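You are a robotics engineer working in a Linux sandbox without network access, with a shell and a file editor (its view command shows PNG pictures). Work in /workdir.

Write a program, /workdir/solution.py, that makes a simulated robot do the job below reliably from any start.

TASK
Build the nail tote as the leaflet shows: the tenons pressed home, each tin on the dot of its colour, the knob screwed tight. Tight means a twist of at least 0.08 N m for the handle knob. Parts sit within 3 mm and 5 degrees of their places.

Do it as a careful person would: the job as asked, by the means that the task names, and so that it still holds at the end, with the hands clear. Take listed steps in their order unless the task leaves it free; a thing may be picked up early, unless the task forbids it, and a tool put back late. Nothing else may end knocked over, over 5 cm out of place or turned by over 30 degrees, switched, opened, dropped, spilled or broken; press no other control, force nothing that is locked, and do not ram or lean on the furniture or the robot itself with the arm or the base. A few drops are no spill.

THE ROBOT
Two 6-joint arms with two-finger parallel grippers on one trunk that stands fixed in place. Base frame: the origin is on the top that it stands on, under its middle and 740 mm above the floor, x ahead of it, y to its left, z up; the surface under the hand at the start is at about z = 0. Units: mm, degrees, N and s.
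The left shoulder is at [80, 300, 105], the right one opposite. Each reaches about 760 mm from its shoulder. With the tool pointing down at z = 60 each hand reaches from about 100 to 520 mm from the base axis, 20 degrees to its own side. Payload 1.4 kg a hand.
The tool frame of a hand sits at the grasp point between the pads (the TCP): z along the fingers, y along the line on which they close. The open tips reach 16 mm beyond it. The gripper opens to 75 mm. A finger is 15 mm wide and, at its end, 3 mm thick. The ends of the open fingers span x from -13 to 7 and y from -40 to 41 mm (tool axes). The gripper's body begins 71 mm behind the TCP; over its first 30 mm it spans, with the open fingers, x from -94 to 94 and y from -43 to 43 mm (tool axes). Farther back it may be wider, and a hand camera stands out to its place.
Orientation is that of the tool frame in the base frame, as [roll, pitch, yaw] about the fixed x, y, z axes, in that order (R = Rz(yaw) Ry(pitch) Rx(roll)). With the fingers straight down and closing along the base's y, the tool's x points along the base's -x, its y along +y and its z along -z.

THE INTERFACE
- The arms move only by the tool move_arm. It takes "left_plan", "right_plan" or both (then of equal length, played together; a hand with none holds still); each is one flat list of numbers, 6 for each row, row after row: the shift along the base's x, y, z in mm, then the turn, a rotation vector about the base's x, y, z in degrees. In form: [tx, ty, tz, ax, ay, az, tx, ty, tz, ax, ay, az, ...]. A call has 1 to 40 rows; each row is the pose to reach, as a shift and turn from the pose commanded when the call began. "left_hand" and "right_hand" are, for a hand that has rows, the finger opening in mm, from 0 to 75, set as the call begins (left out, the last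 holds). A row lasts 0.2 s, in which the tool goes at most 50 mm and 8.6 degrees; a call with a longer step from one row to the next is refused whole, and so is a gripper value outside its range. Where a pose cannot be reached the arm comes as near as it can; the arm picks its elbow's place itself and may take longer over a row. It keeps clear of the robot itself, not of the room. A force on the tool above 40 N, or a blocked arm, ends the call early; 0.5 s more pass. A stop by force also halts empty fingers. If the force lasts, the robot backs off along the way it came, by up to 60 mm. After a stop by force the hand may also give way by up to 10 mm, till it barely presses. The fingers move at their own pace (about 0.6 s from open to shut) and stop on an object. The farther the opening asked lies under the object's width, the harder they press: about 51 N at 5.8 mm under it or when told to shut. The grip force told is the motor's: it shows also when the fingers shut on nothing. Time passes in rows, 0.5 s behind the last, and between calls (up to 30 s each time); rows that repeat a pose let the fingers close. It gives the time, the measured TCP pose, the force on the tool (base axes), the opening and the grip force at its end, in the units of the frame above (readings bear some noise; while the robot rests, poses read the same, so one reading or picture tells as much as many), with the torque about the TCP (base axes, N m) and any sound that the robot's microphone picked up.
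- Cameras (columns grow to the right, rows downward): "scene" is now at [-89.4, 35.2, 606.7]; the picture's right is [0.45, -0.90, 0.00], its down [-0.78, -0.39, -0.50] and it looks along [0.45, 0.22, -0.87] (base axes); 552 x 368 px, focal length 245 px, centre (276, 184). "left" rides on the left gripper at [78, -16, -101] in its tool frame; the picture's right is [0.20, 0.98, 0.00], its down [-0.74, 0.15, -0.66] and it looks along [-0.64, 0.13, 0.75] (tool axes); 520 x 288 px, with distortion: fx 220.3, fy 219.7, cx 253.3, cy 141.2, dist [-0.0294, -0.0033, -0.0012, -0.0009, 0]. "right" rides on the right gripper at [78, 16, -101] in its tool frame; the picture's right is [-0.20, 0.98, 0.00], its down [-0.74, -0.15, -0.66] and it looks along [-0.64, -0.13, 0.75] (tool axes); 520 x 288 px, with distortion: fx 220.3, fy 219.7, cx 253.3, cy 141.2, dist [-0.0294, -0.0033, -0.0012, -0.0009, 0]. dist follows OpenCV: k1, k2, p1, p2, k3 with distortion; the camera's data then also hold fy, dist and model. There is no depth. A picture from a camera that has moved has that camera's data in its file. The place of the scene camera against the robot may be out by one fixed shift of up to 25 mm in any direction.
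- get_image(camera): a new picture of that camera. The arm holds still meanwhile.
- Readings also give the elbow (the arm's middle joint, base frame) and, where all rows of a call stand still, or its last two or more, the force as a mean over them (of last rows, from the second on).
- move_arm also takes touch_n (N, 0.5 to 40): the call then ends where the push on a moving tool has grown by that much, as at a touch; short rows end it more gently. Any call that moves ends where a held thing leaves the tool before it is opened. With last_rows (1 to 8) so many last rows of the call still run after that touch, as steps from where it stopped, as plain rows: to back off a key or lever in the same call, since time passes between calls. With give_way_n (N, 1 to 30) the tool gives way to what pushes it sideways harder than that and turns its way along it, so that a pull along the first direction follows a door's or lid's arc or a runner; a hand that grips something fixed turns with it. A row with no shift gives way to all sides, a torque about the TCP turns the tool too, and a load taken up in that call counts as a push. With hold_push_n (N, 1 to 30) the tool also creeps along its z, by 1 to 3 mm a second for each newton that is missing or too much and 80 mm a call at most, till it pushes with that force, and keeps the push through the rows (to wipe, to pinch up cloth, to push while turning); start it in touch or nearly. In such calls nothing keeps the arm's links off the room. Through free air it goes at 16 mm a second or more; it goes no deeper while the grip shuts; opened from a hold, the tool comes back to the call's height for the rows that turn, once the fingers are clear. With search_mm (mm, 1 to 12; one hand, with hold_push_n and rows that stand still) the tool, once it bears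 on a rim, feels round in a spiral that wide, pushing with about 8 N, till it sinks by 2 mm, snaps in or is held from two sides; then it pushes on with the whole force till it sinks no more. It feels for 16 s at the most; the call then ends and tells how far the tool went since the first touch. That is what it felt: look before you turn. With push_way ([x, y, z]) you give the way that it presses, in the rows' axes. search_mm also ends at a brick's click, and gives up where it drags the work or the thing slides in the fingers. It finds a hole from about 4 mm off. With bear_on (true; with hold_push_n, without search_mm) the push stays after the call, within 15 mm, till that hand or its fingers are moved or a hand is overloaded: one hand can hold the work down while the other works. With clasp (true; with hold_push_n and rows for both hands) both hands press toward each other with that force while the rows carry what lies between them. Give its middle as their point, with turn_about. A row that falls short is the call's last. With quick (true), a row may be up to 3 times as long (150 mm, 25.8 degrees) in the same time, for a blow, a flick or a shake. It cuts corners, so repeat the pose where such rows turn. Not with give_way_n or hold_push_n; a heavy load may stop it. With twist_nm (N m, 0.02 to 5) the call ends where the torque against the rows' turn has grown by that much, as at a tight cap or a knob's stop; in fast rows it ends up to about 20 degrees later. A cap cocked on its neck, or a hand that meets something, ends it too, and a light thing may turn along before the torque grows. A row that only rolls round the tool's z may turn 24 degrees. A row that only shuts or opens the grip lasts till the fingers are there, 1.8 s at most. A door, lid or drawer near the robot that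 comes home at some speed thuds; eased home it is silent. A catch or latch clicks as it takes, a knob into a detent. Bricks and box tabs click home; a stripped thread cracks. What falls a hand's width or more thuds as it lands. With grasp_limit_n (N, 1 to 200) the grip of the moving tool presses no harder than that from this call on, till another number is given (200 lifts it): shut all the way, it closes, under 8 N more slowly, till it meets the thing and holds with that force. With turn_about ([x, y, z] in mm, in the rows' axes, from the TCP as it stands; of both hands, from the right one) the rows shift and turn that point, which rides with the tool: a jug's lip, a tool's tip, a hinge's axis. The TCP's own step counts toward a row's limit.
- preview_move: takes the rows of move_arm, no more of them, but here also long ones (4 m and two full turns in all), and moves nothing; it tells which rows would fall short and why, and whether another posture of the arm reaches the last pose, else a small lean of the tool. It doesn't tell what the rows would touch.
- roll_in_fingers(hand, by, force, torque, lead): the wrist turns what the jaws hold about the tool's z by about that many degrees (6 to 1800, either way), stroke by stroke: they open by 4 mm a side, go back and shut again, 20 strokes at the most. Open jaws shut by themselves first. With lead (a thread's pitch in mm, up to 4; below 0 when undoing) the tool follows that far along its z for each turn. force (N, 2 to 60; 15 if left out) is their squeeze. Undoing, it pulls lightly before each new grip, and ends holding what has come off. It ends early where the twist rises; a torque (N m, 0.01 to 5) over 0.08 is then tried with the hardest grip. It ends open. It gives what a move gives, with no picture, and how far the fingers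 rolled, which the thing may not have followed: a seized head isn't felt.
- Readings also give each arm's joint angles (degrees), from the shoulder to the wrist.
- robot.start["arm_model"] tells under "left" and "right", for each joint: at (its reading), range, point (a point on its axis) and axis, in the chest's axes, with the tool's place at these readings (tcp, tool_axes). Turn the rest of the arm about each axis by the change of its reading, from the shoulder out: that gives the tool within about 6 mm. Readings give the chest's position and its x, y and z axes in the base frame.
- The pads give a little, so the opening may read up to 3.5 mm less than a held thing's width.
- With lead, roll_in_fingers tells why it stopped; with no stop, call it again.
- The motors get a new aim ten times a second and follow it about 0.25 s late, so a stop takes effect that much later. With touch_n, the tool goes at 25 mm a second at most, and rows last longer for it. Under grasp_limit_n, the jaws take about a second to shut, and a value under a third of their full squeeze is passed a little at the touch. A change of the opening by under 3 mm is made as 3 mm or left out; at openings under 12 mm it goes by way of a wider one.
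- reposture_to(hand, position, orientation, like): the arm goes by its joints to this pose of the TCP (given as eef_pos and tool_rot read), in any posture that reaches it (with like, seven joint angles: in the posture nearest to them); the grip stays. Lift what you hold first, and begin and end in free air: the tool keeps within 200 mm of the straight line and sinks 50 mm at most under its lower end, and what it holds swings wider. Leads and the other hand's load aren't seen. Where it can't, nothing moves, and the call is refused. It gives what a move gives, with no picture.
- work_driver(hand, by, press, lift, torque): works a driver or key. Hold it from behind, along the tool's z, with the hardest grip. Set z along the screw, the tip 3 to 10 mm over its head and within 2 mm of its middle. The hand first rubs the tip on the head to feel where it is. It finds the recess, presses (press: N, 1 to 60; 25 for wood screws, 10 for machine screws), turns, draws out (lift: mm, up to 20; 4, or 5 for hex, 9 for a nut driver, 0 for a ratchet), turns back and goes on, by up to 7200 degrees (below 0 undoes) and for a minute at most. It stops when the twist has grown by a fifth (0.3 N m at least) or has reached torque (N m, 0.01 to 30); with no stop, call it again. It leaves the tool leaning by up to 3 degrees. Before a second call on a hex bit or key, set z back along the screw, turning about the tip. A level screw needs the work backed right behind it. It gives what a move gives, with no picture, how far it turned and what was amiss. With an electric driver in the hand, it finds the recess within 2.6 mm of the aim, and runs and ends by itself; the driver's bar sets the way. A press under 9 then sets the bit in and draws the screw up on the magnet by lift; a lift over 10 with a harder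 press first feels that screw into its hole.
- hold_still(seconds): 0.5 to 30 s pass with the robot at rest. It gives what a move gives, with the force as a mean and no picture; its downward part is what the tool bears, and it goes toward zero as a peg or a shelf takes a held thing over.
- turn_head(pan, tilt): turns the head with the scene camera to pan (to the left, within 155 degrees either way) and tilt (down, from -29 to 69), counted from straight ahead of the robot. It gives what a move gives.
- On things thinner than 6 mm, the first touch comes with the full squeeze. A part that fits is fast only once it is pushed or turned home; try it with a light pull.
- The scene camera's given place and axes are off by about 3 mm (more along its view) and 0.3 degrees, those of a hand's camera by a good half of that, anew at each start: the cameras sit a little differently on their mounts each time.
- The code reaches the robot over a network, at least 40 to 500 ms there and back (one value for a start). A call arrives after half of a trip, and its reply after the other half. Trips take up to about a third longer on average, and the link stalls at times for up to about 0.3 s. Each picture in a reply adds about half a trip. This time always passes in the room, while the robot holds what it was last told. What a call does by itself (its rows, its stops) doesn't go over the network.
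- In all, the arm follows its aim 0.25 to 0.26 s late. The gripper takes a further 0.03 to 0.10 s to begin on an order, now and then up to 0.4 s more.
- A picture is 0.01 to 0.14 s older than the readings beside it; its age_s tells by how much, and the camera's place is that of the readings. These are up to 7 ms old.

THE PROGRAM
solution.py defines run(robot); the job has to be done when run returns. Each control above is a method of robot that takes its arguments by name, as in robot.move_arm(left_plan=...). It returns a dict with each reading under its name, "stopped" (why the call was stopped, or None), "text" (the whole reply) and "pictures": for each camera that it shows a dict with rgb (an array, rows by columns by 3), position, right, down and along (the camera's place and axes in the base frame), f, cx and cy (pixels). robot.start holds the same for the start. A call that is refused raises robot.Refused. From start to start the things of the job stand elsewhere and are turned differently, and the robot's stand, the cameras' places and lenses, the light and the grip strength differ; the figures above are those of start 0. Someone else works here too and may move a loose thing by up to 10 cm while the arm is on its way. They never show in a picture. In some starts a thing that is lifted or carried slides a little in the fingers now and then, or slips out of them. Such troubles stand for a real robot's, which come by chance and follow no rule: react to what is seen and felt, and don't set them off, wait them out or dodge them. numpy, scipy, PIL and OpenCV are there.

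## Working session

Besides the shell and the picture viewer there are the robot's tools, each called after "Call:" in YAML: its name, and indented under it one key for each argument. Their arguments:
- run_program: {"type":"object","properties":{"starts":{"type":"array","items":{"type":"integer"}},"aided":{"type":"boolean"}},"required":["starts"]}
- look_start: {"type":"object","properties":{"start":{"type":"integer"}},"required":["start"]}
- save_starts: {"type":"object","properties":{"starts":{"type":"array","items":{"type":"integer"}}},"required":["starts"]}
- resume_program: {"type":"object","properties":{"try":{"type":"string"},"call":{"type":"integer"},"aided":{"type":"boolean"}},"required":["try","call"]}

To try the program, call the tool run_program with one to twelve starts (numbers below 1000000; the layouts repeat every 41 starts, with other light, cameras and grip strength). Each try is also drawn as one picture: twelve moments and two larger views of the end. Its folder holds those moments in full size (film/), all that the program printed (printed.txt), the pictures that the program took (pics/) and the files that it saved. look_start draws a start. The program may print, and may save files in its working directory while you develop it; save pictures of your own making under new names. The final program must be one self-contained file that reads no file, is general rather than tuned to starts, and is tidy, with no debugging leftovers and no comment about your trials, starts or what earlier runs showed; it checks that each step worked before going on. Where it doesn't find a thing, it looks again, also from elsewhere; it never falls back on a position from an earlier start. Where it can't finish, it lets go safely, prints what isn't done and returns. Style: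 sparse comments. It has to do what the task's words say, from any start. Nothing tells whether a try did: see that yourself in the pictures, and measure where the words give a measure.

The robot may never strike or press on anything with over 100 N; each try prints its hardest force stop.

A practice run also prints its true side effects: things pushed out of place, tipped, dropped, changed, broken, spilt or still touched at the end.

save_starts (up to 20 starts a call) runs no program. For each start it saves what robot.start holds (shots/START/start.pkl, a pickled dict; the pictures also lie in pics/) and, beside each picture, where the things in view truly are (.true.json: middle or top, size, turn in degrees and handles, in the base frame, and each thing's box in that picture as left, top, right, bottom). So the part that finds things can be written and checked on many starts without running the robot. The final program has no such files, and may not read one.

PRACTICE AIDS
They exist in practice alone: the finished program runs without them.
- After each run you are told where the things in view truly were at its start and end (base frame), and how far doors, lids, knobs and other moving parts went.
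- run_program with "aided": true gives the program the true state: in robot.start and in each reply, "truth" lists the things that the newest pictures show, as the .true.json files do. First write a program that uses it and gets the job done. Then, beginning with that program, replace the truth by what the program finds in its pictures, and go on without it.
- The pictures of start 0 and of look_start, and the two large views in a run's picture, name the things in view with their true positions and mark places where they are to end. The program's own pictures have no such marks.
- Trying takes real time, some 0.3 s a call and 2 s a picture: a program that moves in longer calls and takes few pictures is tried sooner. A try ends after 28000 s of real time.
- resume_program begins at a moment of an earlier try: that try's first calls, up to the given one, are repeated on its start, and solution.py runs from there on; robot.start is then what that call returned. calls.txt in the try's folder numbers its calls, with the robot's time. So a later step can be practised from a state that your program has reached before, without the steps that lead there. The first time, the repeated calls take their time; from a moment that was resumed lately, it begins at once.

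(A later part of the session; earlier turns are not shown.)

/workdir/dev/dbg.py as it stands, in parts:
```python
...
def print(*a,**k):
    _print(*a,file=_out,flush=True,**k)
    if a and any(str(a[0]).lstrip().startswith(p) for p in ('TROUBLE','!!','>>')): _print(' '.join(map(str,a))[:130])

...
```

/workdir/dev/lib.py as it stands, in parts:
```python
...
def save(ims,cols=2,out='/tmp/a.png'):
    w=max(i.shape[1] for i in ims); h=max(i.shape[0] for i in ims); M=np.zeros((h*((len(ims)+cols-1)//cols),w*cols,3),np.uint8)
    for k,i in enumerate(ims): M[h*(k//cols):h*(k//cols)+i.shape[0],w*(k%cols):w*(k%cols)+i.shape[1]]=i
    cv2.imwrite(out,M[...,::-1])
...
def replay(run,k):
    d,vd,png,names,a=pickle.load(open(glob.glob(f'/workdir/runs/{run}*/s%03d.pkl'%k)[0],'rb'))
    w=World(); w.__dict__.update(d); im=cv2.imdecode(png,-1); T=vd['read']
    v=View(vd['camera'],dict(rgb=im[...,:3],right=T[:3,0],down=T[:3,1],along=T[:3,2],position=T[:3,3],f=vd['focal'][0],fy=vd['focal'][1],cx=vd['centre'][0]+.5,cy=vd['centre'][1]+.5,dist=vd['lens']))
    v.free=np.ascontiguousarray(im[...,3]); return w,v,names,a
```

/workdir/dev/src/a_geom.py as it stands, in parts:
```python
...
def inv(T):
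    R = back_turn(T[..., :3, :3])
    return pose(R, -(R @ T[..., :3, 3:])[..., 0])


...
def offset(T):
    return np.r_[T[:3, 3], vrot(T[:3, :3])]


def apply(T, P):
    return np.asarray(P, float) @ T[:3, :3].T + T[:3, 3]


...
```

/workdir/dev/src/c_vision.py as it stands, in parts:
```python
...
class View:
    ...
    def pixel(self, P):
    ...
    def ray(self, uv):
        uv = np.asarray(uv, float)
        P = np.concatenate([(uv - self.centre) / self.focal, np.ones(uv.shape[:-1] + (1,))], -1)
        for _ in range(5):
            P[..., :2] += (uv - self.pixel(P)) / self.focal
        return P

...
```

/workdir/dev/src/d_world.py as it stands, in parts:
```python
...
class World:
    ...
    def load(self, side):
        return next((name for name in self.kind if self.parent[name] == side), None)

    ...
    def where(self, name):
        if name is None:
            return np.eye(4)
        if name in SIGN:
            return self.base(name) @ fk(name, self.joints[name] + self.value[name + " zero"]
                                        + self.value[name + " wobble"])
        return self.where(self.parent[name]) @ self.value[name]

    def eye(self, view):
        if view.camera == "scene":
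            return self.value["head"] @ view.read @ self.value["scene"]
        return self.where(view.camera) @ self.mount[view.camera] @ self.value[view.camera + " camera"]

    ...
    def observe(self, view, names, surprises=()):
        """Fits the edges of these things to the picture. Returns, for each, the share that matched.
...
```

```bash
cd /workdir/dev; cat src/h_hands.py src/i_job.py
```

```text
# ---------------------------------------------------------------- looking, picking up and putting down

TIPS = (0, 0, 16)
STILL, HALF_TURNS, TURNS = (pose(Rz(np.arange(0, 360, step))) for step in (360, 180, 15))


def raised(T, height):
    return shift(0, 0, height) @ T


class Grasp:
    """A tool pose in a thing's frame, the room beside each finger on taking and leaving, and the rise that frees them."""

    def __init__(self, R, at, width, room, rise, cost=0.0):
        self.G, self.width, self.rise, self.cost = pose(R, at), width, rise, cost
        self.openings = tuple(min(width + 2 * gap, 75) for gap in room)

    def out(self, T, share=1.0):
        way = unit(UP - T[..., :3, 2])
        return pose(T[..., :3, :3], T[..., :3, 3] + way * share * self.rise / np.maximum(way[..., 2:], 0.7))


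def round_grasps(kind, tilts=(0, 10, 20, 30, 42, -10, -20)):
    """Fingertips on the top of a tin or on the foot of the knob."""
    out = []
    for tilt in tilts:
        R, sunk = down(0, tilt), 7 * np.cos(np.radians(tilt)) + 6 * abs(np.sin(np.radians(tilt)))
        at = UP * (sunk + (43.5 if kind == "tin" else 3)) - R @ [-1.5, 0, 9]
        out.append(Grasp(R, at, 40 if kind == "tin" else 28, (11, 4.5), 30, abs(tilt) / 15))
    return out


class Plan:
    """Which hand takes a thing how, and which of the thing's like poses it has at the pick and at the goal."""

    def __init__(self, score, side=None, grasp=None, turn_from=None, turn_to=None):
        self.score, self.side, self.grasp, self.turn_from, self.turn_to = score, side, grasp, turn_from, turn_to


class Hands:
    def __init__(self, robot):
        self.rig = Rig(robot)
        self.world = self.rig.world

    def look(self, camera, *loose):
        """Takes a picture and fits to it the tote, the racked and held things, and these loose ones."""
        world = self.world
        names = [name for name in world.kind if world.parent[name] or name in ("floor", *loose)]
        surprises = [name for name in names if world.parent[name] in (None, *SIGN)]
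        self.view = self.rig.view(camera)
        return world.observe(self.view, names, surprises)

    def spot(self, view, names):
        """Looks for these things anywhere in a picture. Returns those that it has not found."""
        world, survey, missing = self.world, Survey(self.world, view), []
        for name in names:
            if name == "floor":
                T, match = survey.floor()
                if match > 0.45:
                    world.put(name, T, [12, 12, 0.1, 0.1, 0.1, 3], kind=name)
            elif name == "racks":
                T, match = survey.racks()
                if match > 0.35:
                    world.put(name, T, [12, 12, 0.1, 0.05, 0.05, 3])
                    for part, place in RACKED.items():
                        world.put(part, place, [1, 0.7, 0.3, 1.5, 0.1, 0.4], name, part.split()[0])
            else:
                T, match = survey.round_thing(name)
                if match > 0.55:
                    world.put(name, T, [10, 10, 0.1, 0.1, 0.1, 0], kind="tin" if name in DOTS else name)
            if match <= {"floor": 0.45, "racks": 0.35}.get(name, 0.55):
                missing.append(name)
            else:
                r=world.observe(view, list(RACKED) if name == "racks" else [name])
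        return missing

    def find(self, *names):
        """Finds things from the head, and then from the hands, with the arms out of the way."""
        for side in SIGN:
            self.park(side)
        for pan in (15, -25, 50):
            self.rig.take(self.rig.robot.turn_head(pan=pan, tilt=60))
            names = self.spot(self.rig.view("scene"), names)
            if not names:
                return
        for side, x, y in [(side, x, y * s) for x, y in ((150, 100), (400, 100), (330, 300)) for side, s in SIGN.items()]:
            self.watch(side, [[x, y, 30]], -30 * SIGN[side], 30, 260)
            names = self.spot(self.rig.view(side), names)
            self.park(side)
            if not names:
                return
        raise Trouble("cannot find " + ", ".join(names))

    def park(self, side):
        if norm(self.rig.miss(side, PARKED[side])) > 30:
            self.rig.go(side, PARKED[side])

    def go(self, side, T, **options):
        try:
            self.rig.go(side, T, **options)
        except Blocked:
            self.park(OTHER[side])
            self.rig.go(side, T, **options)

    def watch(self, side, keys, yaw, tilt=35, distance=200.0):
        """Brings a hand's camera to where it sees these points, as near to the given view as can be."""
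        world, keys = self.world, np.array(keys, float)
        room, mount = Room(world, side, 75), world.mount[side]
        ray = mount[:3, :3] @ unit(np.array([0, -0.3, 1]))
        balls, solids, best = Room.arm_balls(world, OTHER[side]), world.solids(), (np.inf, None)
        options = itertools.product(range(-90, 91, 15), range(-45, 31, 15), (1, 1.25, 1.55, 1.9))
        for cost, turn, lean, scale in sorted((abs(a) / 20 + abs(b) / 15 + 4 * (c - 1), a, b, c) for a, b, c in options):
            if cost > best[0]:
                break
            R = down(yaw + turn, tilt + lean)
            eye = keys.mean(0) - R @ ray * distance * scale
            T = pose(R, eye - R @ mount[:3, 3])
            if room.ease(T) > 14:
                way = unit(keys - eye)
                hidden = (norm(np.cross(way[:, None], balls[:, :3] - eye)) < balls[:, 3]).any(1)
                for _, solid, frame in solids:
                    hidden |= solid.hides(apply(inv(frame), eye), apply(inv(frame), keys - 12 * way))
                best = min(best, (cost + 10 * hidden.mean(), T), key=lambda b: b[0])
        if best[1] is None:
            raise Blocked(f"the {side} camera finds no view")
        try:
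            self.rig.go(side, best[1], 75)
        except Blocked:
            pass

    def plan(self, name, grasps, turns_from, goal, turns_to, lift, sides=("right", "left")):
        """The best way to take a thing from where it is to the goal, lifting it by so much at both."""
        world, best = self.world, Plan(-np.inf)
        ends = list(zip((world.where(name) @ turns_from, goal @ turns_to), lift))
        for side in sides:
            rooms = {opening: Room(world, side, opening, (name, OTHER[side]), False)
                     for opening in {opening for grasp in grasps for opening in grasp.openings}}
            for grasp in sorted(grasps, key=lambda g: g.cost):
                cost, found = grasp.cost + sides.index(side), []
                for (poses, height), opening in zip(ends, grasp.openings):
                    if min([12] + [ease.max() for ease in found]) - cost > best.score:
                        room, T = rooms[opening], poses @ grasp.G
                        ease = room.ease(T, grasp.out(T, 0.5), grasp.out(T), raised(T, height))
                        found.append(np.minimum(ease, 12) - abs(room.joints(T)[:, 5]) / 100)
                score = min(ease.max() for ease in found) - cost if len(found) == 2 else -np.inf
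                if score > best.score:
                    best = Plan(score, side, grasp, turns_from[found[0].argmax()], turns_to[found[1].argmax()])
        return best

    def take(self, name, plan):
        """Brings the fingers round a thing, by sight, and shuts them."""
        world, rig, side, grasp = self.world, self.rig, plan.side, plan.grasp
        if plan.score < -3:
            raise Blocked(f"no hand can get at the {name}")

        def tool(share=0.0):
            return grasp.out(world.where(name) @ plan.turn_from @ grasp.G, share)

        self.go(side, tool(1.2), opening=grasp.openings[0])
        for _ in range(4):
            self.look(side, name)
            if name in PAINT and not Survey(world, self.view).shows(name):
                raise Lost(name)
            rig.line(side, tool(0.75), 8)
            self.look(side, name)
            rig.settle(side, tool(0.75), 1.0, TIPS, (1, 1, 0.2, 0.5, 0.5, 0.5), 3)
            a = rig.miss(side, tool(), TIPS)
            rig.line(side, tool(), 8)
            b = rig.miss(side, tool(), TIPS)
            rig.settle(side, tool(), 1.5, TIPS, (1, 1, 1, 0.3, 0.3, 0.3), 2)
            print("  pick", name, side, a[:3], b[:3], rig.miss(side, tool(), TIPS)[:3])
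            if rig.miss(side, tool(), TIPS)[2] > -4:
                break
            rig.line(side, tool(1.2), 10)
        else:
            raise Trouble(f"the fingers do not get round the {name}")
        if not -4 < rig.grip(side, 0) - grasp.width < 2.5:
            self.release(plan)
            raise Lost(name)
        error = offset(inv(world.where(side)) @ tool())
        world.put(name, nudge(error * [1, 0, 1, 0, 1, 0]) @ inv(grasp.G), np.zeros(6), side)
        world.doubt_in_hand(name, [0.8, 0.25, 0.8, 0.4, 0.8, 0.4])

    def pick(self, name, plan, lift):
        self.take(name, plan)
        self.rig.line(plan.side, raised(self.world.where(plan.side), lift), 14)

    def release(self, plan):
        rig, side = self.rig, plan.side
        rig.relax(side)
        rig.grip(side, plan.grasp.openings[1])
        rig.line(side, plan.grasp.out(self.world.where(side)), 14)

    def put_down(self, name, plan, goal, lift):
        """Sets a held thing down on the table."""
        world, rig, side = self.world, self.rig, plan.side

        def tool(height):
            return raised(goal @ plan.turn_to, height) @ inv(world.value[name])

        self.go(side, tool(lift))
        self.look(side)
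        rig.line(side, tool(5), 14)
        rig.line(side, tool(-2), 4)
        rig.relax(side)
        T = world.where(name)
        world.put(name, pose(Rz(heading(T[:, 0])), [*T[:2, 3], goal[2, 3]]), [2, 2, 0.1, 0.1, 0.1, 1])
        self.release(plan)
        self.look(side, name)

    def free_spots(self, name, reserved):
        """Places on the table for a tin or the knob, clear of all things and of the reserved floor pose."""
        room = Room(self.world, "left", without=(name, "right"))
        spots = np.array([[x, y, 10] for x in range(140, 381, 20) for y in range(-240, 241, 20)], float)
        spare = np.minimum(room.spare(spots), SHAPES["floor"].distance(apply(inv(reserved), spots)) - 10)
        cost = norm(spots[:, :2] - [210, -150]) - 3 * np.minimum(spare, 80)
        return [shift(*spots[k, :2], 0) for k in np.argsort(cost) if spare[k] > 50]

    def move_aside(self, name, reserved, then=None):
        """Takes a tin or the knob to a free spot; with then, to one from which that finds a plan."""
        world, start = self.world, self.world.value[name]
        for spot in self.free_spots(name, reserved)[:60:3]:
            plan = self.plan(name, round_grasps(world.kind[name]), TURNS, spot, TURNS, (65, 65))
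            world.value[name] = spot
            good = plan.score > 0 and (then is None or then().score > 0)
            world.value[name] = start
            if good:
                self.pick(name, plan, 65)
                return self.put_down(name, plan, spot, 65)
        raise Trouble(f"there is no way to move the {name}")


# ---------------------------------------------------------------- the job

SEATS = {"cross 1": pose(Rz(90), [-CROSS_X, 0, 0]), "cross 2": pose(Rz(90), [CROSS_X, 0, 0]),
         "end 1": pose(Rz(90), [END_X, 0, 0]), "end 2": pose(Rz(90), [-END_X, 0, 0]),
         "long": np.eye(4), "side 1": shift(0, SIDE_Y, 0), "side 2": shift(0, -SIDE_Y, 0)}
MOUTH = {"cross": 12, "end": 12, "long": 40, "side": 40}
THICK = {"cross": 8, "end": 12, "long": 8, "side": 8}
LOWEST = {"cross": 0, "end": 0, "long": 13, "side": 0}


def panel_grasps(kind):
    height, rise = {"cross": (35, 31), "end": (130, 48)}.get(kind, (39, 27))
    places = {"cross": (-20, 20, -40, 40, 46), "end": (0,), "long": (-50, -55, -60), "side": (-12, -6, 0, 8, -55, -70)}
    return [Grasp(down(0, tilt), [x, 0, height], THICK[kind], (6.5, 6.5), rise, abs(tilt) / 12 + abs(x) / 20)
            for x in places[kind] for tilt in (0, 8, 15, 22, 30, 40, -8, -15)]


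class Job(Hands):
    def loose(self):
        return [name for name in (*DOTS, "knob") if self.world.parent[name] is None]

    def work_place(self):
        """A pose for the floor that both arms work well at, clear of the racks and of as many tins as can be."""
        world, floor = self.world, SHAPES["floor"]
        room = Room(world, "left", without=("right", "floor", *self.loose()))
        places = [pose(Rz(-90), [x, y, FLOOR_TOP]) for x in range(225, 271, 5) for y in range(45, 101, 5)]
        return min(places, key=lambda T: 30 * max(0, 22 - room.spare(apply(T, floor.bulk)).min())
                   + 25 * len(self.in_the_way(T)) + norm(T[:2, 3] - [250, 70]))

    def in_the_way(self, T):
        floor = SHAPES["floor"]
        return [name for name in self.loose() if floor.distance(apply(inv(T), self.world.where(name)[:3, 3])) < 42]

    def set_floor(self):
        world, place = self.world, self.work_place()
        for name in self.in_the_way(place):
            self.move_aside(name, place)
        grasps = [Grasp(down(yaw, tilt), [0, 0, 7 + tilt / 8], 54, (2.5, 2.5), 20, tilt / 5)
                  for yaw in (90, 270) for tilt in (0, 10, 20)]
        plan = self.plan("floor", grasps, STILL, place, STILL, (75, 75))
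        self.pick("floor", plan, 75)
        self.put_down("floor", plan, place, 75)

    def plan_tin(self, name):
        goal = self.world.where("floor") @ shift(*DOTS[name], 0)
        return self.plan(name, round_grasps("tin"), TURNS, goal, TURNS, (65, 68))

    def set_tin(self, name):
        world, rig = self.world, self.rig
        if self.plan_tin(name).score < 0:
            self.move_aside(name, world.where("floor"), lambda: self.plan_tin(name))
        plan = self.plan_tin(name)
        side, seat = plan.side, shift(*DOTS[name], 0) @ plan.turn_to
        print("  tin", side, round(plan.score, 1), plan.grasp.cost * 15)
        self.pick(name, plan, 65)
        self.go(side, self.tool_for(name, raised(seat, 68)))
        self.look(side)
        foot = world.value[name][:3, 3]
        rig.settle(side, self.tool_for(name, raised(seat, 62)), 1.5, foot, (1, 1, 0.1, 0.5, 0.5, 0.1), 3)
        rig.line(side, self.tool_for(name, raised(seat, 6)), 10)
        for _ in range(3):
            self.look(side)
            foot = world.value[name][:3, 3]
            if rig.settle(side, self.tool_for(name, raised(seat, 4)), 0.9, foot, (1, 1, 0.2, 0.4, 0.4, 0.1), 3):
                break
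        a = offset(inv(seat) @ self.in_tote(name))
        rig.line(side, self.tool_for(name, raised(seat, -1.5)), 4)
        rig.relax(side)
        b = offset(inv(seat) @ self.in_tote(name))
        world.put(name, shift(*self.in_tote(name)[:2, 3], 0), [1.5, 1.5, 0.1, 0.1, 0.1, 0], "floor")
        self.release(plan)
        self.look(side)
        print("  set", a, b, world.value[name][:2, 3] - DOTS[name])

    def plan_panel(self, name):
        kind = self.world.kind[name]
        goal = raised(self.world.where("floor") @ SEATS[name], LOWEST[kind])
        return self.plan(name, panel_grasps(kind), HALF_TURNS, goal, HALF_TURNS,
                         (30, MOUTH[kind] + 12 - LOWEST[kind]), ("left", "right"))

    def tool_for(self, name, T):
        """The tool pose that brings a held thing to a pose in the tote's frame."""
        return self.world.where("floor") @ T @ inv(self.world.value[name])

    def in_tote(self, name):
        return inv(self.world.where("floor")) @ self.world.where(name)

    def look_both(self, side):
        self.look(side)
        self.look(OTHER[side])

    def fit_panel(self, name):
        world, rig = self.world, self.rig
        kind, plan = world.kind[name], self.plan_panel(name)
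        side, seat, mouth = plan.side, SEATS[name] @ plan.turn_to, MOUTH[kind]
        self.pick(name, plan, 30)
        self.go(side, self.tool_for(name, raised(seat, mouth + 22) @ pose(Rz(35 * (kind == "long")))))
        keys = apply(world.where("floor") @ seat, [[x, 0, mouth - 8] for x in (-60, -30, 0, 30, 60)])
        self.watch(OTHER[side], keys, (75 if mouth < 20 else 45) * SIGN[side])
        world.unsettle(name, 1.0)
        self.look_both(side)
        if not (self.enter_tenon if mouth < 20 else self.enter_notches)(name, side, seat):
            raise Trouble(f"the {name} does not go in")
        world.put(name, seat, [0.2, 0.2, 0.8, 0.4, 0.4, 0.3], "floor")
        self.release(plan)
        world.unsettle("floor", 1.5)
        self.look_both(side)

    def enter_tenon(self, name, side, seat):
        """Dips one corner of the tenon into the slot, pushes it into the slot's corner and rights the panel."""
        world, rig, half = self.world, self.rig, THICK[self.world.kind[name]] / 2
        room = Room(world, side, without=(name, "floor"), loaded=False)

        def tipped(signs, along, across, height, nod, lean):
            corner = np.array([30, half, -12]) * signs
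            T = pose(Ry(nod * signs[0]) @ Rx(-lean * signs[1]), np.array([30 - along, half - across, height]) * signs)
            return self.tool_for(name, seat @ T @ shift(*-corner))

        inset = 1 + 0.45 * half
        stages = [(0, (4, inset, 4, 6, 8), (0, 0, 0)), (3, (4, inset, -0.8, 6, 8), (0, 0, -2)),
                  (3, (4, 0, -2, 6, 8), (0, 2.6, -2)), (4, (4, 0, -2.5, 6, 0), (0, 1, -1)),
                  (3, (0, 0, -3, 6, 0), (1.3, 0, -0.5)), (5, (0, 0, -8, 0, 0), (1.3, 0, -3)),
                  (3, (0, 0, -11, 0, 0), (0, 0, -4))]
        grip = inv(world.value[name])[0, 3]
        corners = sorted((-min(room.ease(tipped((a, b, 1), *stages[0][1])), 8) - a * grip / 30, (a, b, 1))
                         for a in (1, -1) for b in (1, -1))
        corners = [signs for cost, signs in corners if cost < 0] or [corners[0][1]]
        for _, signs in zip(range(7), itertools.cycle(corners)):
            corner = np.array([30, half, -12]) * signs
            rig.line(side, tipped(signs, 4, inset, 7, 6, 8), 12)
            self.look_both(side)
            tip = apply(world.value[name], corner)
            rig.settle(side, tipped(signs, *stages[0][1]), 1.3, tip, (0.7, 0.7, 0.5, 0.5, 0.5, 1), 3)
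            axes, log = (world.where("floor") @ seat)[:3, :3] * signs, []
            for k, ((_, a, push_a), (rows, b, push_b)) in enumerate(zip(stages, stages[1:])):
                shares = (np.arange(rows) + 1)[:, None] / rows
                rig.guide(side, [tipped(signs, *v) for v in a + shares * np.subtract(b, a)],
                          (push_a + shares * np.subtract(push_b, push_a)) @ axes.T, tip)
                depth = -apply(self.in_tote(name), corner)[2]
                log.append(depth)
                if k == 2 and depth < 1.0:
                    break
            rig.relax(side)
            print("  tenon", signs, np.array(log), offset(inv(seat) @ self.in_tote(name)))
            if self.in_tote(name)[2, 3] < 5.5:
                return True
            rig.line(side, raised(world.where(side), 8 + max(depth, 0)), 8)
            world.unsettle("floor", 1.5)
            world.unsettle(name, 1.0)
        return False

    def enter_notches(self, name, side, seat):
        """Lowers a board into its notches; where it is held up, it is set right again and wriggled."""
        world, rig, lowest = self.world, self.rig, LOWEST[self.world.kind[name]]
        hover = 44
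        for attempt in range(7):
            rig.line(side, self.tool_for(name, raised(seat, hover)), 10)
            self.look_both(side)
            middle = world.value[name][:3, 3]
            rig.settle(side, self.tool_for(name, raised(seat, hover)), 0.8, middle, (1, 1, 0.2, 0.5, 0.5, 1.5), 4)
            log = [offset(inv(seat) @ self.in_tote(name))]
            for goal in (33, 13, -2):
                if max(goal, lowest - 2) < hover - 4:
                    rig.line(side, self.tool_for(name, raised(seat, max(goal, lowest - 2))), 6)
                    if self.in_tote(name)[2, 3] > max(goal, lowest - 2) + 4:
                        break
            height = self.in_tote(name)[2, 3]
            print("  notch", log[0], offset(inv(seat) @ self.in_tote(name)))
            if height < lowest + 3.5:
                return True
            hover = height + 4
            world.unsettle("floor", 0.7)
            world.unsettle(name, 1.0)
        return False

    def press_home(self, name):
        """Presses on the middle of a panel's top edge until its tenon snaps."""
        world, rig, tall = self.world, self.rig, self.world.kind[name] == "end"
        opening = 6 if tall else 24
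        grasps = [Grasp(down(yaw, tilt), UP * (154 if tall else 40) - 16 * down(yaw, tilt)[:, 2], opening, (0, 0),
                        14, tilt / 10) for yaw in (range(0, 360, 15) if tall else (90, 270)) for tilt in (0, 10, 20, 30)]
        plan = self.plan(name, grasps, STILL, world.where(name), STILL, (14, 14), ("left", "right"))
        side = plan.side
        self.go(side, raised(world.where(name) @ plan.grasp.G, 15), opening=opening)
        self.look(side)
        T = world.where(name) @ plan.grasp.G
        rig.settle(side, raised(T, 15), 1.2, (0, 0, 16), tries=3)
        rig.line(side, raised(T, -3), 8)
        for force in (12, 17, 22, 27):
            snapped = "snap" in rig.press(side, -force * UP, (0, 0, 16), 3)["text"]
            if snapped:
                break
        rig.relax(side)
        rig.line(side, raised(T, 15), 12)
        print("  press", name, force, snapped)
        return snapped
```

```bash
cd /workdir/dev; cat dbg.py ex12.py; cat rep.sh sub.py lib.py build.sh z1.py
```

```text
# ---- development helpers
import pickle, time
np.set_printoptions(precision=1,suppress=True,linewidth=200)
NPIC=[0]; NERR=[0]; SNAP=[True]; VERB=[False]
def notes(r): return [l for l in r['text'].split('\n') if l and not l.startswith(('left_','right_','chest','head','clock','left joints','right joints'))]
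def snap(w,v,names,tag=''):
    k=2; im=cv2.resize(v.rgb,None,fx=k,fy=k,interpolation=cv2.INTER_CUBIC)
    for o in w.outlines(v,names).values():
        for u in v.pixel(o.points): cv2.circle(im,(int((u[0]+.5)*k),int((u[1]+.5)*k)),0,(0,255,255),-1)
    cv2.imwrite('o%03d_%s.jpg'%(NPIC[0],v.camera[0]),(im if v.camera=='scene' else im[::-1,::-1])[...,::-1],[1,90])
_observe=World.observe
def observe(self,view,names,*a,**k):
    NPIC[0]+=1
    pickle.dump((self.__dict__,{n:v for n,v in view.__dict__.items() if n not in ('image','slopes','rgb','free')},cv2.imencode('.png',np.dstack([view.rgb,view.free]))[1],list(names),a),open('s%03d.pkl'%NPIC[0],'wb'))
    r=_observe(self,view,names,*a,**k); print('  see',NPIC[0],view.camera[0],' '.join('%s %.2f'%(n.replace(' ',''),v) for n,v in r.items()))
    if SNAP[0]: snap(self,view,names)
    return r
World.observe=observe
_take=Rig.take
def take(self,reply):
    if reply.get('stopped') or ('heard' in reply['text'] and 'heard: snap' not in reply['text']) or 'reach' in reply['text'] or 'short' in reply['text']: 
        NERR[0]+=1; print('  !! t=%.0f'%reply['clock'],reply.get('stopped') or '',[n.replace('out of reach, approached as far as the arm can','')[:160] for n in notes(reply)])
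        if NERR[0]>25: raise SystemError
    return _take(self,reply)
Rig.take=take
def from_truth(w,truth,sig=1.5):
    for t in truth:
        n=t['name']; c=np.array(t['centre']); s=[sig,sig,.1,.1,.1,sig]
        if n=='tote floor': w.put('floor',pose(Rz(t['yaw']),c+[0,0,7]),s,kind='floor')
        elif n=='long divider':
            w.put('racks',shift(c[0],c[1],0),[sig,sig,.1,.05,.05,.3])
            for m,T in RACKED.items(): w.put(m,T,[1,.7,.3,1.5,.1,.4],'racks',m.split()[0])
        elif n.endswith('tin'): w.put(n.split()[0],pose(p=c-[0,0,29]),s,kind='tin')
        elif n=='handle knob': w.put('knob',pose(p=c-[0,0,11]),s,kind='knob')
def calib(job):
    w=job.world; c=w.where('floor')[:3,3]
    for s,views in (('left',((-40,10,230),(0,30,200))),('right',((75,35,260),(45,20,220)))):
        for yaw,tilt,d in views:
            job.watch(s,[c],yaw,tilt,d); job.look(s,*w.kind)
        job.park(s)
def begin(robot):
    job=Job(robot); rig,w=job.rig,job.world; from_truth(w,robot.start['truth'])
    for s in SIGN:
        w.observe_fingers(rig.view(s,robot.start['pictures'][s],False)); rig.anchor(s)
    return job,rig,w
import sys,atexit
_out=open('log.txt','w'); _print=print
def print(*a,**k):
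    _print(*a,file=_out,flush=True,**k)
    if a and any(str(a[0]).lstrip().startswith(p) for p in ('TROUBLE','!!','>>')): _print(' '.join(map(str,a))[:130])

import traceback
def guarded(f):
    def run(robot):
        try: f(robot)
        except Exception as e:
            print(traceback.format_exc()); _print('CRASH',repr(e)[:100],[ (t.name,t.lineno) for t in traceback.extract_tb(e.__traceback__)][-4:])
    return run
import glob
CALLS=[0]
class Counted:
    def __init__(s,r): s.r=r; s.start=r.start; s.Refused=r.Refused
    def __getattr__(s,k):
        f=getattr(s.r,k)
        def g(*a,**kw): CALLS[0]+=1; return f(*a,**kw)
        return g
def ck(job,tag):
    print('== CK',tag,'call',CALLS[0],'pic',NPIC[0],'t',job.rig.reply['clock'])
    extra={k:v for k,v in job.__dict__.items() if k not in ('rig','world','view')}
    pickle.dump((job.world.__dict__,{s:a.__dict__ for s,a in job.rig.arms.items()},CALLS[0],extra),open('ck_%s.pkl'%tag.replace(' ',''),'wb'))
def restore(robot,run,tag):
    job=Job(Counted(robot)); d,arms,CALLS[0],extra=pickle.load(open(glob.glob('/workdir/runs/%s*/ck_%s.pkl'%(run,tag))[0],'rb'))
    job.world.__dict__.update(d)
    for s in arms: job.rig.arms[s].__dict__.update(arms[s])
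    return job,job.rig,job.world
_follow=Rig.follow; _fr=open('fric.pkl','wb')
def follow(self,side,path,*a,**k):
    arm=self.arms[side]; q0=arm.q.copy(); st=(arm.band.copy(),arm.bias.copy(),arm.aim); r=_follow(self,side,path,*a,**k)
    pickle.dump((side,q0,np.array(path),arm.aim,arm.q,st,self.world.load(side)),_fr); _fr.flush(); return r
Rig.follow=follow
def ready(robot):
    job=Job(Counted(robot)); rig,w=job.rig,job.world
    for s in SIGN:
        w.observe_fingers(rig.view(s,robot.start['pictures'][s],False)); rig.anchor(s)
    job.spot(rig.view('scene',robot.start['pictures']['scene']),['floor','racks',*DOTS,'knob'])
    job.find('floor','racks',*DOTS,'knob')
    calib(job); return job,rig,w
def attempt(job,f,n):
    rig,w=job.rig,job.world
    for k in range(4):
        before=(w.value[n],w.parent[n])
        try: return f()
        except Trouble as e:
            print('  TROUBLE',n,str(e)[:60],'pic',NPIC[0],{s:(w.where(s)[:3,3],rig.arms[s].opening) for s in SIGN if w.load(s)})
            for s in SIGN:
                m=w.load(s)
                if m:
                    if rig.arms[s].opening>3 and 'left the tool' not in str(e): raise
                    w.put(m,before[0],[2,2,.3,1,1,1],before[1]); rig.view(s); rig.line(s,raised(w.where(s),20),opening=40)
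            if 'not where' in str(e): job.find(str(e).split()[1])
            elif n in DOTS or n=='floor': job.find(n)
            else:
                job.park('left'); job.park('right'); job.look('scene')
                if k or 'left the' in str(e): raise
    raise Trouble("gave up")
@guarded
def run(robot):
    job,rig,w=ready(robot)
    print('floor',offset(w.where('floor')),'->',offset(job.work_place()),job.in_the_way(job.work_place()))
    attempt(job,job.set_floor,'floor')
    for n in SEATS:
        ck(job,n)
        attempt(job,lambda:job.fit_panel(n),n)
        if n[0] in 'ce': job.press_home(n)
    for n in DOTS:
        ck(job,n); attempt(job,lambda:job.set_tin(n),n)
    job.park('left'); job.park('right'); ck(job,'rod')
#!/bin/bash
# rep.sh [n lines]: printed.txt of the newest run number
cd /workdir/runs; L=$(ls | sed 's/_.*//' | sort -n | tail -1); for d in ${L}_*; do echo "#### $d"; grep -v "^  see" $d/log.txt | tail -n ${1:-60} | cut -c1-${2:-150}; done
def sub(f,a,b):
    import glob
    p=glob.glob('/workdir/dev/src/'+f+'*')[0]; s=open(p).read(); assert s.count(a)==1,(f,a,s.count(a)); open(p,'w').write(s.replace(a,b))
def cut(f,a,b,new):
    "replace from the start of a up to (not including) b"
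    import glob
    p=glob.glob('/workdir/dev/src/'+f+'*')[0]; s=open(p).read(); assert s.count(a)==1,(f,a,s.count(a)); i=s.index(a); j=s.index(b,i+len(a)) if b else len(s); open(p,'w').write(s[:i]+new+s[j:])
import glob,os,pickle,json,time
_d=os.path.dirname(os.path.abspath(__file__))
exec(compile(''.join(open(f).read() for f in sorted(glob.glob(_d+'/src/*.py'))),'all.py','exec'))
np.set_printoptions(precision=2,suppress=True,linewidth=200)
def loadpic(f):
    d=json.load(open(f.replace('.png','.json'))); d['rgb']=cv2.imread(f)[...,::-1].copy(); return View(f.split('_')[-1][:-4],d)
def overlay(w,v,names,k=2,mask=True):
    im=cv2.resize(v.rgb,None,fx=k,fy=k,interpolation=cv2.INTER_CUBIC)
    if mask:
        for c in cv2.findContours(cv2.resize(v.free,None,fx=k,fy=k,interpolation=0),cv2.RETR_LIST,cv2.CHAIN_APPROX_NONE)[0]: cv2.polylines(im,[c],True,(255,0,255))
    for o in w.outlines(v,names).values():
        for u in v.pixel(o.points): cv2.circle(im,(int((u[0]+.5)*k),int((u[1]+.5)*k)),1 if k>2 else 0,(0,255,255),-1)
    return im if v.camera=='scene' else im[::-1,::-1]
def save(ims,cols=2,out='/tmp/a.png'):
    w=max(i.shape[1] for i in ims); h=max(i.shape[0] for i in ims); M=np.zeros((h*((len(ims)+cols-1)//cols),w*cols,3),np.uint8)
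    for k,i in enumerate(ims): M[h*(k//cols):h*(k//cols)+i.shape[0],w*(k%cols):w*(k%cols)+i.shape[1]]=i
    cv2.imwrite(out,M[...,::-1])
def readpose(d,side):
    r,p,y=d[side+'_tool_rot']; return pose(Rz(y)@Ry(p)@Rx(r),d[side+'_eef_pos'])
def from_truth(w,truth,sig=.5):
    cnt={}
    for t in truth:
        n=t['name']; c=np.array(t['centre']); s=[sig,sig,.1,.1,.1,sig]
        def num(k): cnt[k]=cnt.get(k,0)+1; return '%s %d'%(k,cnt[k])
        if n=='tote floor': w.put('floor',pose(Rz(t['yaw']),c+[0,0,7]),s,kind='floor')
        elif n=='long divider': w.put('long',pose(Rz(t['yaw']),c-[0,0,20]),s,kind='long')
        elif n=='tote side': w.put(num('side'),pose(Rz(t['yaw']),c-[0,0,20]),s,kind='side')
        elif n=='cross divider': w.put(num('cross'),pose(Rz(t['yaw']+90),c-[0,0,14]),s,kind='cross')
        elif n=='tote end': w.put(num('end'),pose(Rz(t['yaw']+90),c-[0,0,71]),s,kind='end')
        elif n=='handle rod': w.put('rod',pose(Rz(-90),c),[1,1,1,.1,.5,.5],kind='rod')
        elif n.endswith('tin'): w.put(n.split()[0],pose(p=c-[0,0,29]),s,kind='tin')
        elif n=='handle knob': w.put('knob',pose(p=c-[0,0,11]),s,kind='knob')

def replay(run,k):
    d,vd,png,names,a=pickle.load(open(glob.glob(f'/workdir/runs/{run}*/s%03d.pkl'%k)[0],'rb'))
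    w=World(); w.__dict__.update(d); im=cv2.imdecode(png,-1); T=vd['read']
    v=View(vd['camera'],dict(rgb=im[...,:3],right=T[:3,0],down=T[:3,1],along=T[:3,2],position=T[:3,3],f=vd['focal'][0],fy=vd['focal'][1],cx=vd['centre'][0]+.5,cy=vd['centre'][1]+.5,dist=vd['lens']))
    v.free=np.ascontiguousarray(im[...,3]); return w,v,names,a
#!/bin/bash
cd /workdir/dev; if [ -n "$1" ]; then cat src/*.py dbg.py $1 > ../solution.py; else cat src/*.py > ../solution.py; fi; python3 -m py_compile ../solution.py && rm -rf ../__pycache__
from lib import *
def zoom(w,v,name,P,r=34,k=7,draw=True):
    c=v.pixel(apply(inv(w.eye(v))@w.where(name),P)); x0,y0=np.round(c-r).astype(int)
    M=np.array([[k,0,(-x0+.5)*k-.5],[0,k,(-y0+.5)*k-.5]],float); im=cv2.warpAffine(v.rgb,M,(2*r*k,2*r*k),flags=cv2.INTER_CUBIC)
    if draw:
        for u in v.pixel(w.outlines(v,[name])[name].points): cv2.circle(im,tuple(np.round(M@[*u,1]).astype(int)),1,(0,255,255),-1)
    return im[::-1,::-1]
if __name__=='__main__':
    ims=[]
    for k,name,P in ((1,'rod',[100,0,0]),(2,'rod',[-100,0,0]),(3,'rod',[100,0,0]),(3,'rod',[-100,0,0]),(4,'knob',[0,0,10]),(5,'knob',[0,0,10])):
        w,v,names,a=replay('020',k); w.observe(v,names,*a); ims.append(zoom(w,v,name,P,32,7))
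    save(ims,3)
```

View /workdir/start0/pics/000_scene.png

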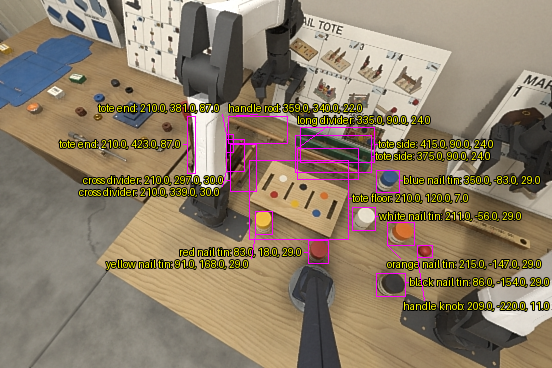

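```bash
cd /workdir/runs; ls; ls 019_start9 | grep -v '^[os][0-9]' ; ls 019_start9/film; cat ../shots/0/pics/000_scene.true.json | python3 -c "
import json,sys
for t in json.load(sys.stdin): print({k:v for k,v in t.items() if k!='box'})"
```

```text
002_start1
004_start1
005_start1
006_start1
007_start1
008_start10
008_start3
009_start3
010_start3
011_start3
012_start3
013_start3
014_start3
014_start5
015_start3
016_start0
016_start4
017_start15
017_start20
017_start4
017_start9
018_start20
018_start4
018_start9
019_start0
019_start20
019_start25
019_start9
020_start9
calls.txt
ck_black.pkl
ck_blue.pkl
ck_cross1.pkl
ck_cross2.pkl
ck_end1.pkl
ck_end2.pkl
ck_long.pkl
ck_orange.pkl
ck_red.pkl
ck_rod.pkl
ck_side1.pkl
ck_side2.pkl
ck_white.pkl
ck_yellow.pkl
film
film.png
log.txt
pics
printed.txt
solution.py
00_0s.png
01_32s.png
02_73s.png
03_98s.png
04_145s.png
05_181s.png
06_256s.png
07_317s.png
08_438s.png
09_540s.png
10_705s.png
11_769s.pngTraceback (most recent call last):
  File "<string>", line 3, in <module>
    for t in json.load(sys.stdin): print({k:v for k,v in t.items() if k!='box'})
                                                         ^^^^^^^
AttributeError: 'str' object has no attribute 'items'
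```

```bash
cd /workdir/runs; python3 -c "
from PIL import Image
im=Image.open('019_start9/film.png'); print(im.size)
im=Image.open('019_start9/film/11_769s.png'); print(im.size)"; tail -30 019_start9/log.txt | cut -c1-200; cat 019_start9/printed.txt | tail -20 | cut -c1-400
```

```text
(1280, 1000)
(640, 400)
  see 118 l floor 0.69 red 0.49
  pick red left [ -2.3  -2.4 -18.9  -0.2   0.2   0.2] [-3.2  0.1 -3.1  0.4  0.5 -0.2]
  see 119 l floor 0.42 long 0.52 side1 0.59 side2 0.56 cross1 0.63 cross2 0.53 end1 0.62 end2 0.49 white 0.53 black 0.24 orange 0.77 red 0.49
  see 120 l floor 0.49 long 0.57 side1 0.61 side2 0.48 cross1 0.46 cross2 0.42 end1 0.54 end2 0.49 white 0.59 black 0.17 orange 0.78 red 0.38
  see 121 l floor 0.54 side1 0.69 side2 0.50 cross1 0.50 cross2 0.42 end1 0.62 end2 0.42 white 0.68 black 0.16 orange 0.84 red 0.30
  see 122 l floor 0.46 long 0.55 side1 0.63 side2 0.53 cross1 0.62 cross2 0.45 end1 0.64 end2 0.58 white 0.59 black 0.16 orange 0.88 red 0.54
  set [ 0.3  0.2  4.7 -0.1 -0.9 -0.5] [ 1.3  0.  -0.4 -0.  -0.6  0. ] [ 1.5 -0.8]
== CK yellow call 469 pic 122 t 678.5
  tin right 3.3 10.0
  see 123 r floor 0.65 side1 0.61 side2 0.86 end1 0.76 rod 0.34 yellow 0.41
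  shows yellow 18 0.96
  see 124 r floor 0.64 side1 0.62 side2 0.76 end1 0.74 rod 0.39 yellow 0.45
  pick yellow right [  1.7   0.6 -21.   -0.    0.    0.5] [-0.1 -0.2  0.5  0.1  0.1  0.3]
  see 125 r floor 0.28 long 0.55 side1 0.62 side2 0.76 cross1 0.71 cross2 0.59 end1 0.49 end2 0.70 rod 0.40 black 0.52 orange 0.43 red 0.65 yellow 0.65
  see 126 r floor 0.35 long 0.60 side1 0.52 side2 0.70 cross1 0.70 cross2 0.65 end1 0.48 end2 0.72 white 0.62 black 0.56 orange 0.43 red 0.58 yellow 0.54
  see 127 r floor 0.36 long 0.60 side1 0.53 side2 0.80 cross1 0.69 cross2 0.58 end1 0.50 end2 0.73 rod 0.37 white 0.65 black 0.31 orange 0.40 red 0.74 yellow 0.57
  set [ 0.6  0.1  2.3 -0.2  0.2  2.8] [ 1.1  0.7  0.3  0.1 -0.2  0.4] [-1.  -1.8]
== CK blue call 494 pic 127 t 720.6
  tin right 2.2 0.0
  see 128 r floor 0.62 long 0.74 side2 0.71 cross1 0.72 cross2 0.69 end2 0.71 white 0.56 black 0.48 red 0.55 yellow 0.52 blue 0.54
  shows blue 18 0.81
  see 129 r floor 0.61 long 0.77 side2 0.69 cross1 0.72 cross2 0.68 end2 0.72 white 0.61 black 0.63 red 0.52 yellow 0.57 blue 0.53
  pick blue right [  0.1   2.1 -18.7   0.3  -0.4  -0.5] [-0.  -0.8 -1.4 -0.4 -0.2 -0.5]
  see 130 r floor 0.54 long 0.68 side1 0.77 side2 0.58 cross1 0.67 cross2 0.70 end1 0.45 end2 0.43 rod 0.21 white 0.59 black 0.38 orange 0.40 red 0.19 yellow 0.33 blue 0.93
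  see 131 r floor 0.19 side1 0.62 side2 0.66 cross1 0.49 cross2 0.53 end1 0.55 end2 0.55 white 0.49 black 0.30 orange 0.45
  see 132 r floor 0.21 side1 0.63 side2 0.61 cross1 0.53 cross2 0.53 end1 0.55 end2 0.63 white 0.43 black 0.25 orange 0.44
  see 133 r floor 0.17 side1 0.63 side2 0.60 cross1 0.50 cross2 0.53 end1 0.54 end2 0.65 white 0.49 black 0.32 orange 0.42
  see 134 r floor 0.35 long 0.72 side1 0.69 side2 0.59 cross1 0.67 cross2 0.69 end1 0.48 end2 0.62 white 0.54 black 0.33 orange 0.44
  set [ 0.4  0.1  3.4 -0.  -0.6 -0.4] [ 0.4 -0.8 -0.3 -0.  -0.1 -0.3] [-0.9  0.3]
== CK rod call 527 pic 134 t 768.5
```

View /workdir/runs/019_start9/film/11_769s.png

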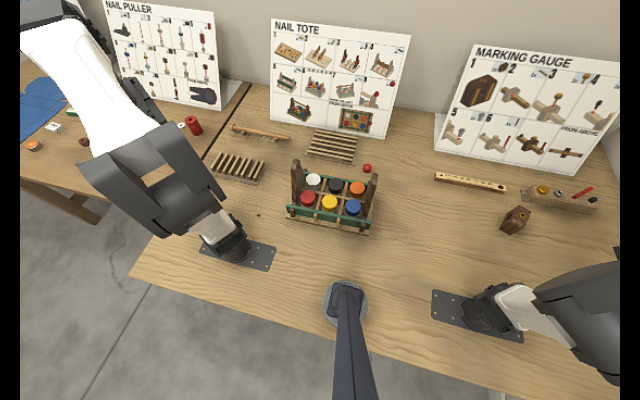

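```bash
cd /workdir/dev; cat ex13.py; cat > /tmp/c1.py <<'E'
import sys; sys.path.insert(0,'/workdir/dev')
from lib import *
ims=[]
for k in (1,2,3):
    w,v,names,a=replay('020',k); w.observe(v,names,*a)
    c=v.pixel(apply(inv(w.eye(v))@w.where('rod'),[0,0,0])); print(c, offset(inv(w.where('rod'))@w.eye(v))[:3])
    im=cv2.resize(v.rgb,None,fx=3,fy=3,interpolation=cv2.INTER_CUBIC)[::-1,::-1]
    ims.append(im)
save(ims[2:3],1)
E
python3 /tmp/c1.py
```

```text
@guarded
def run(robot):
    job,rig,w=restore(robot,'019_start9','rod')
    T=w.where('rod')
    for x,yaw,tilt,d in ((100,0,20,115),(-100,0,20,115),(0,0,-10,150)):
        job.watch('left',[apply(T,[x,0,0])],yaw,tilt,d); job.look('left')
    job.park('left')
    for tilt in (45,10): job.watch('right',[apply(w.where('knob'),[0,0,10])],40,tilt,120); job.look('right','knob')
[416.01 110.43] [110.46 -81.53  86.41]
[50.41 33.66] [-85.91 -78.99  86.81]
[254.74  69.04] [ 14.71 -67.88 133.36]
```

View /tmp/a.png

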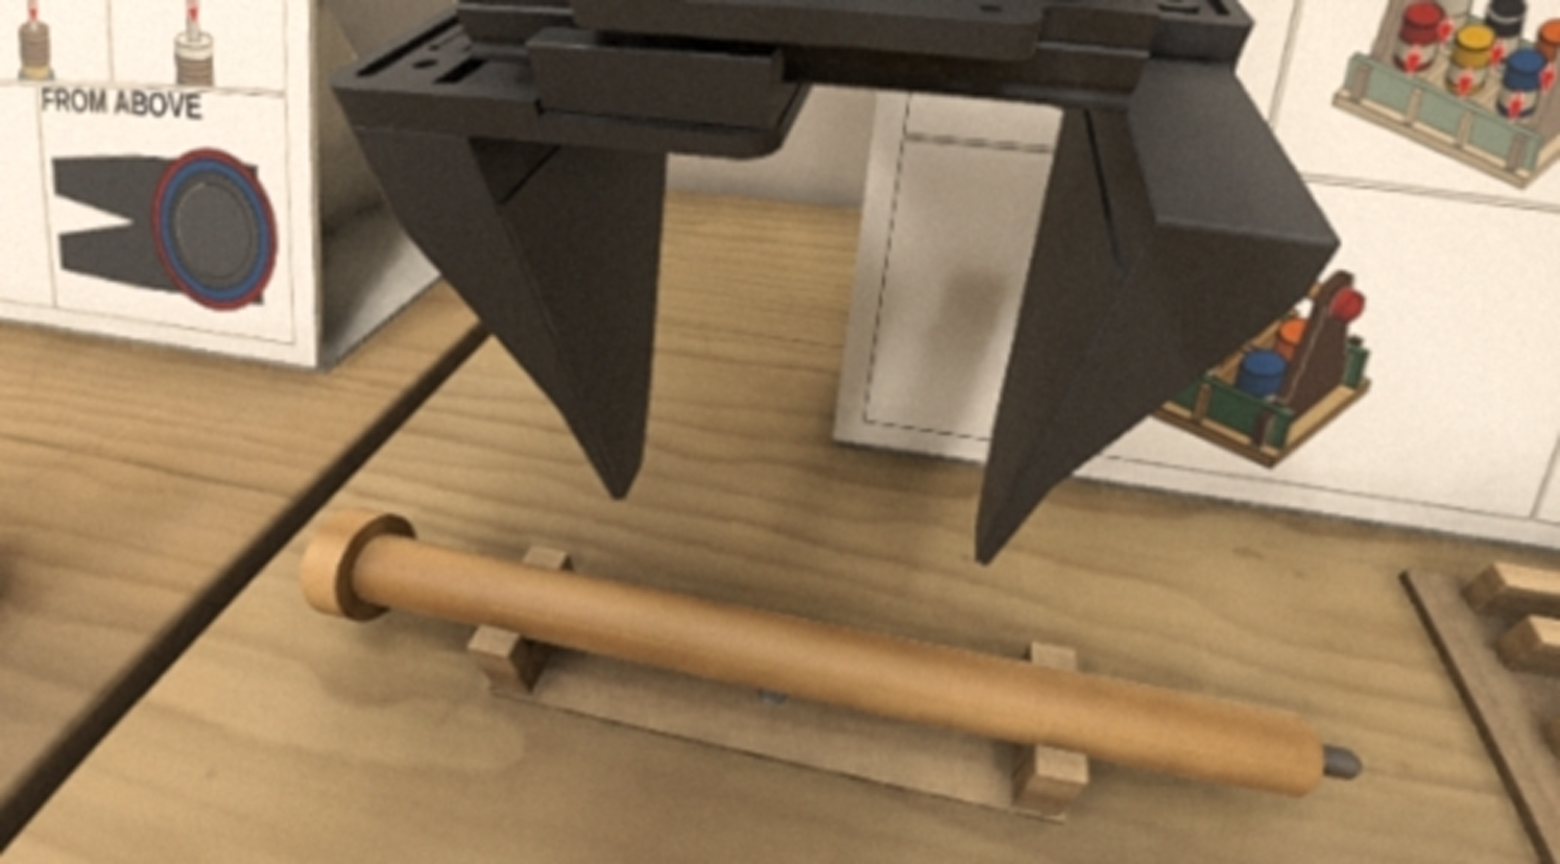

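```bash
cd /workdir/dev; cat > /tmp/c1.py <<'E'
import sys; sys.path.insert(0,'/workdir/dev')
from lib import *
w,v,names,a=replay('020',3); w.observe(v,names,*a)
E=inv(w.where('rod'))@w.eye(v)
def bp(x,y,z):
    uv=[(1559-x+.5)/3-.5,(863-y+.5)/3-.5]; d=E[:3,:3]@v.ray(uv); return E[:3,3]+d*((z-22)-E[2,3])/d[2]
for n,(x,y) in dict(nearR_tl=(1036,748),nearR_tr=(1085,753),nearR_bl=(1034,778),nearR_br=(1087,783),farR_l=(1033,643),farR_r=(1074,648),nearL_bl=(469,649),nearL_br=(508,656),farL_l=(530,547),farL_r=(569,553)).items():
    print(n,[bp(x,y,z)[:2] for z in (18,22,26)])
for n,(x,y) in dict(baseR=(1064,820),baseL=(490,693)).items(): print(n,bp(x,y,0)[:2],bp(x,y,3)[:2])
print(offset(w.value['rod']), offset(w.where('floor')), offset(w.where('knob')))
E
python3 /tmp/c1.py
```

```text
nearR_tl [array([52.01, -7.47]), array([50.93, -9.23]), array([ 49.84, -10.99])]
nearR_tr [array([61.77, -6.45]), array([60.4 , -8.24]), array([ 59.03, -10.03])]
nearR_bl [array([ 51.44, -13.52]), array([ 50.37, -15.1 ]), array([ 49.3 , -16.69])]
nearR_br [array([ 61.69, -12.35]), array([ 60.32, -13.97]), array([ 58.95, -15.59])]
farR_l [array([52.14, 16.48]), array([51.05, 14.02]), array([49.96, 11.57])]
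farR_r [array([61.28, 17.16]), array([59.92, 14.69]), array([58.56, 12.21])]
nearL_bl [array([-72.15, -12.74]), array([-69.62, -14.35]), array([-67.09, -15.95])]
nearL_br [array([-62.65, -12.29]), array([-60.4 , -13.91]), array([-58.14, -15.53])]
farL_l [array([-72.54,  16.2 ]), array([-70.  ,  13.75]), array([-67.46,  11.31])]
farL_r [array([-61.95,  16.69]), array([-59.72,  14.23]), array([-57.48,  11.76])]
baseR [ 62.35 -13.9 ] [ 61.43 -14.95]
baseL [-72.13 -14.81] [-70.45 -15.83]
[ 24.65 249.86  21.81   1.07  -1.42 -90.43] [246.9   80.45  13.93  -0.03   0.14 -88.69] [402.07   1.67  -0.    -0.     0.     0.  ]
```

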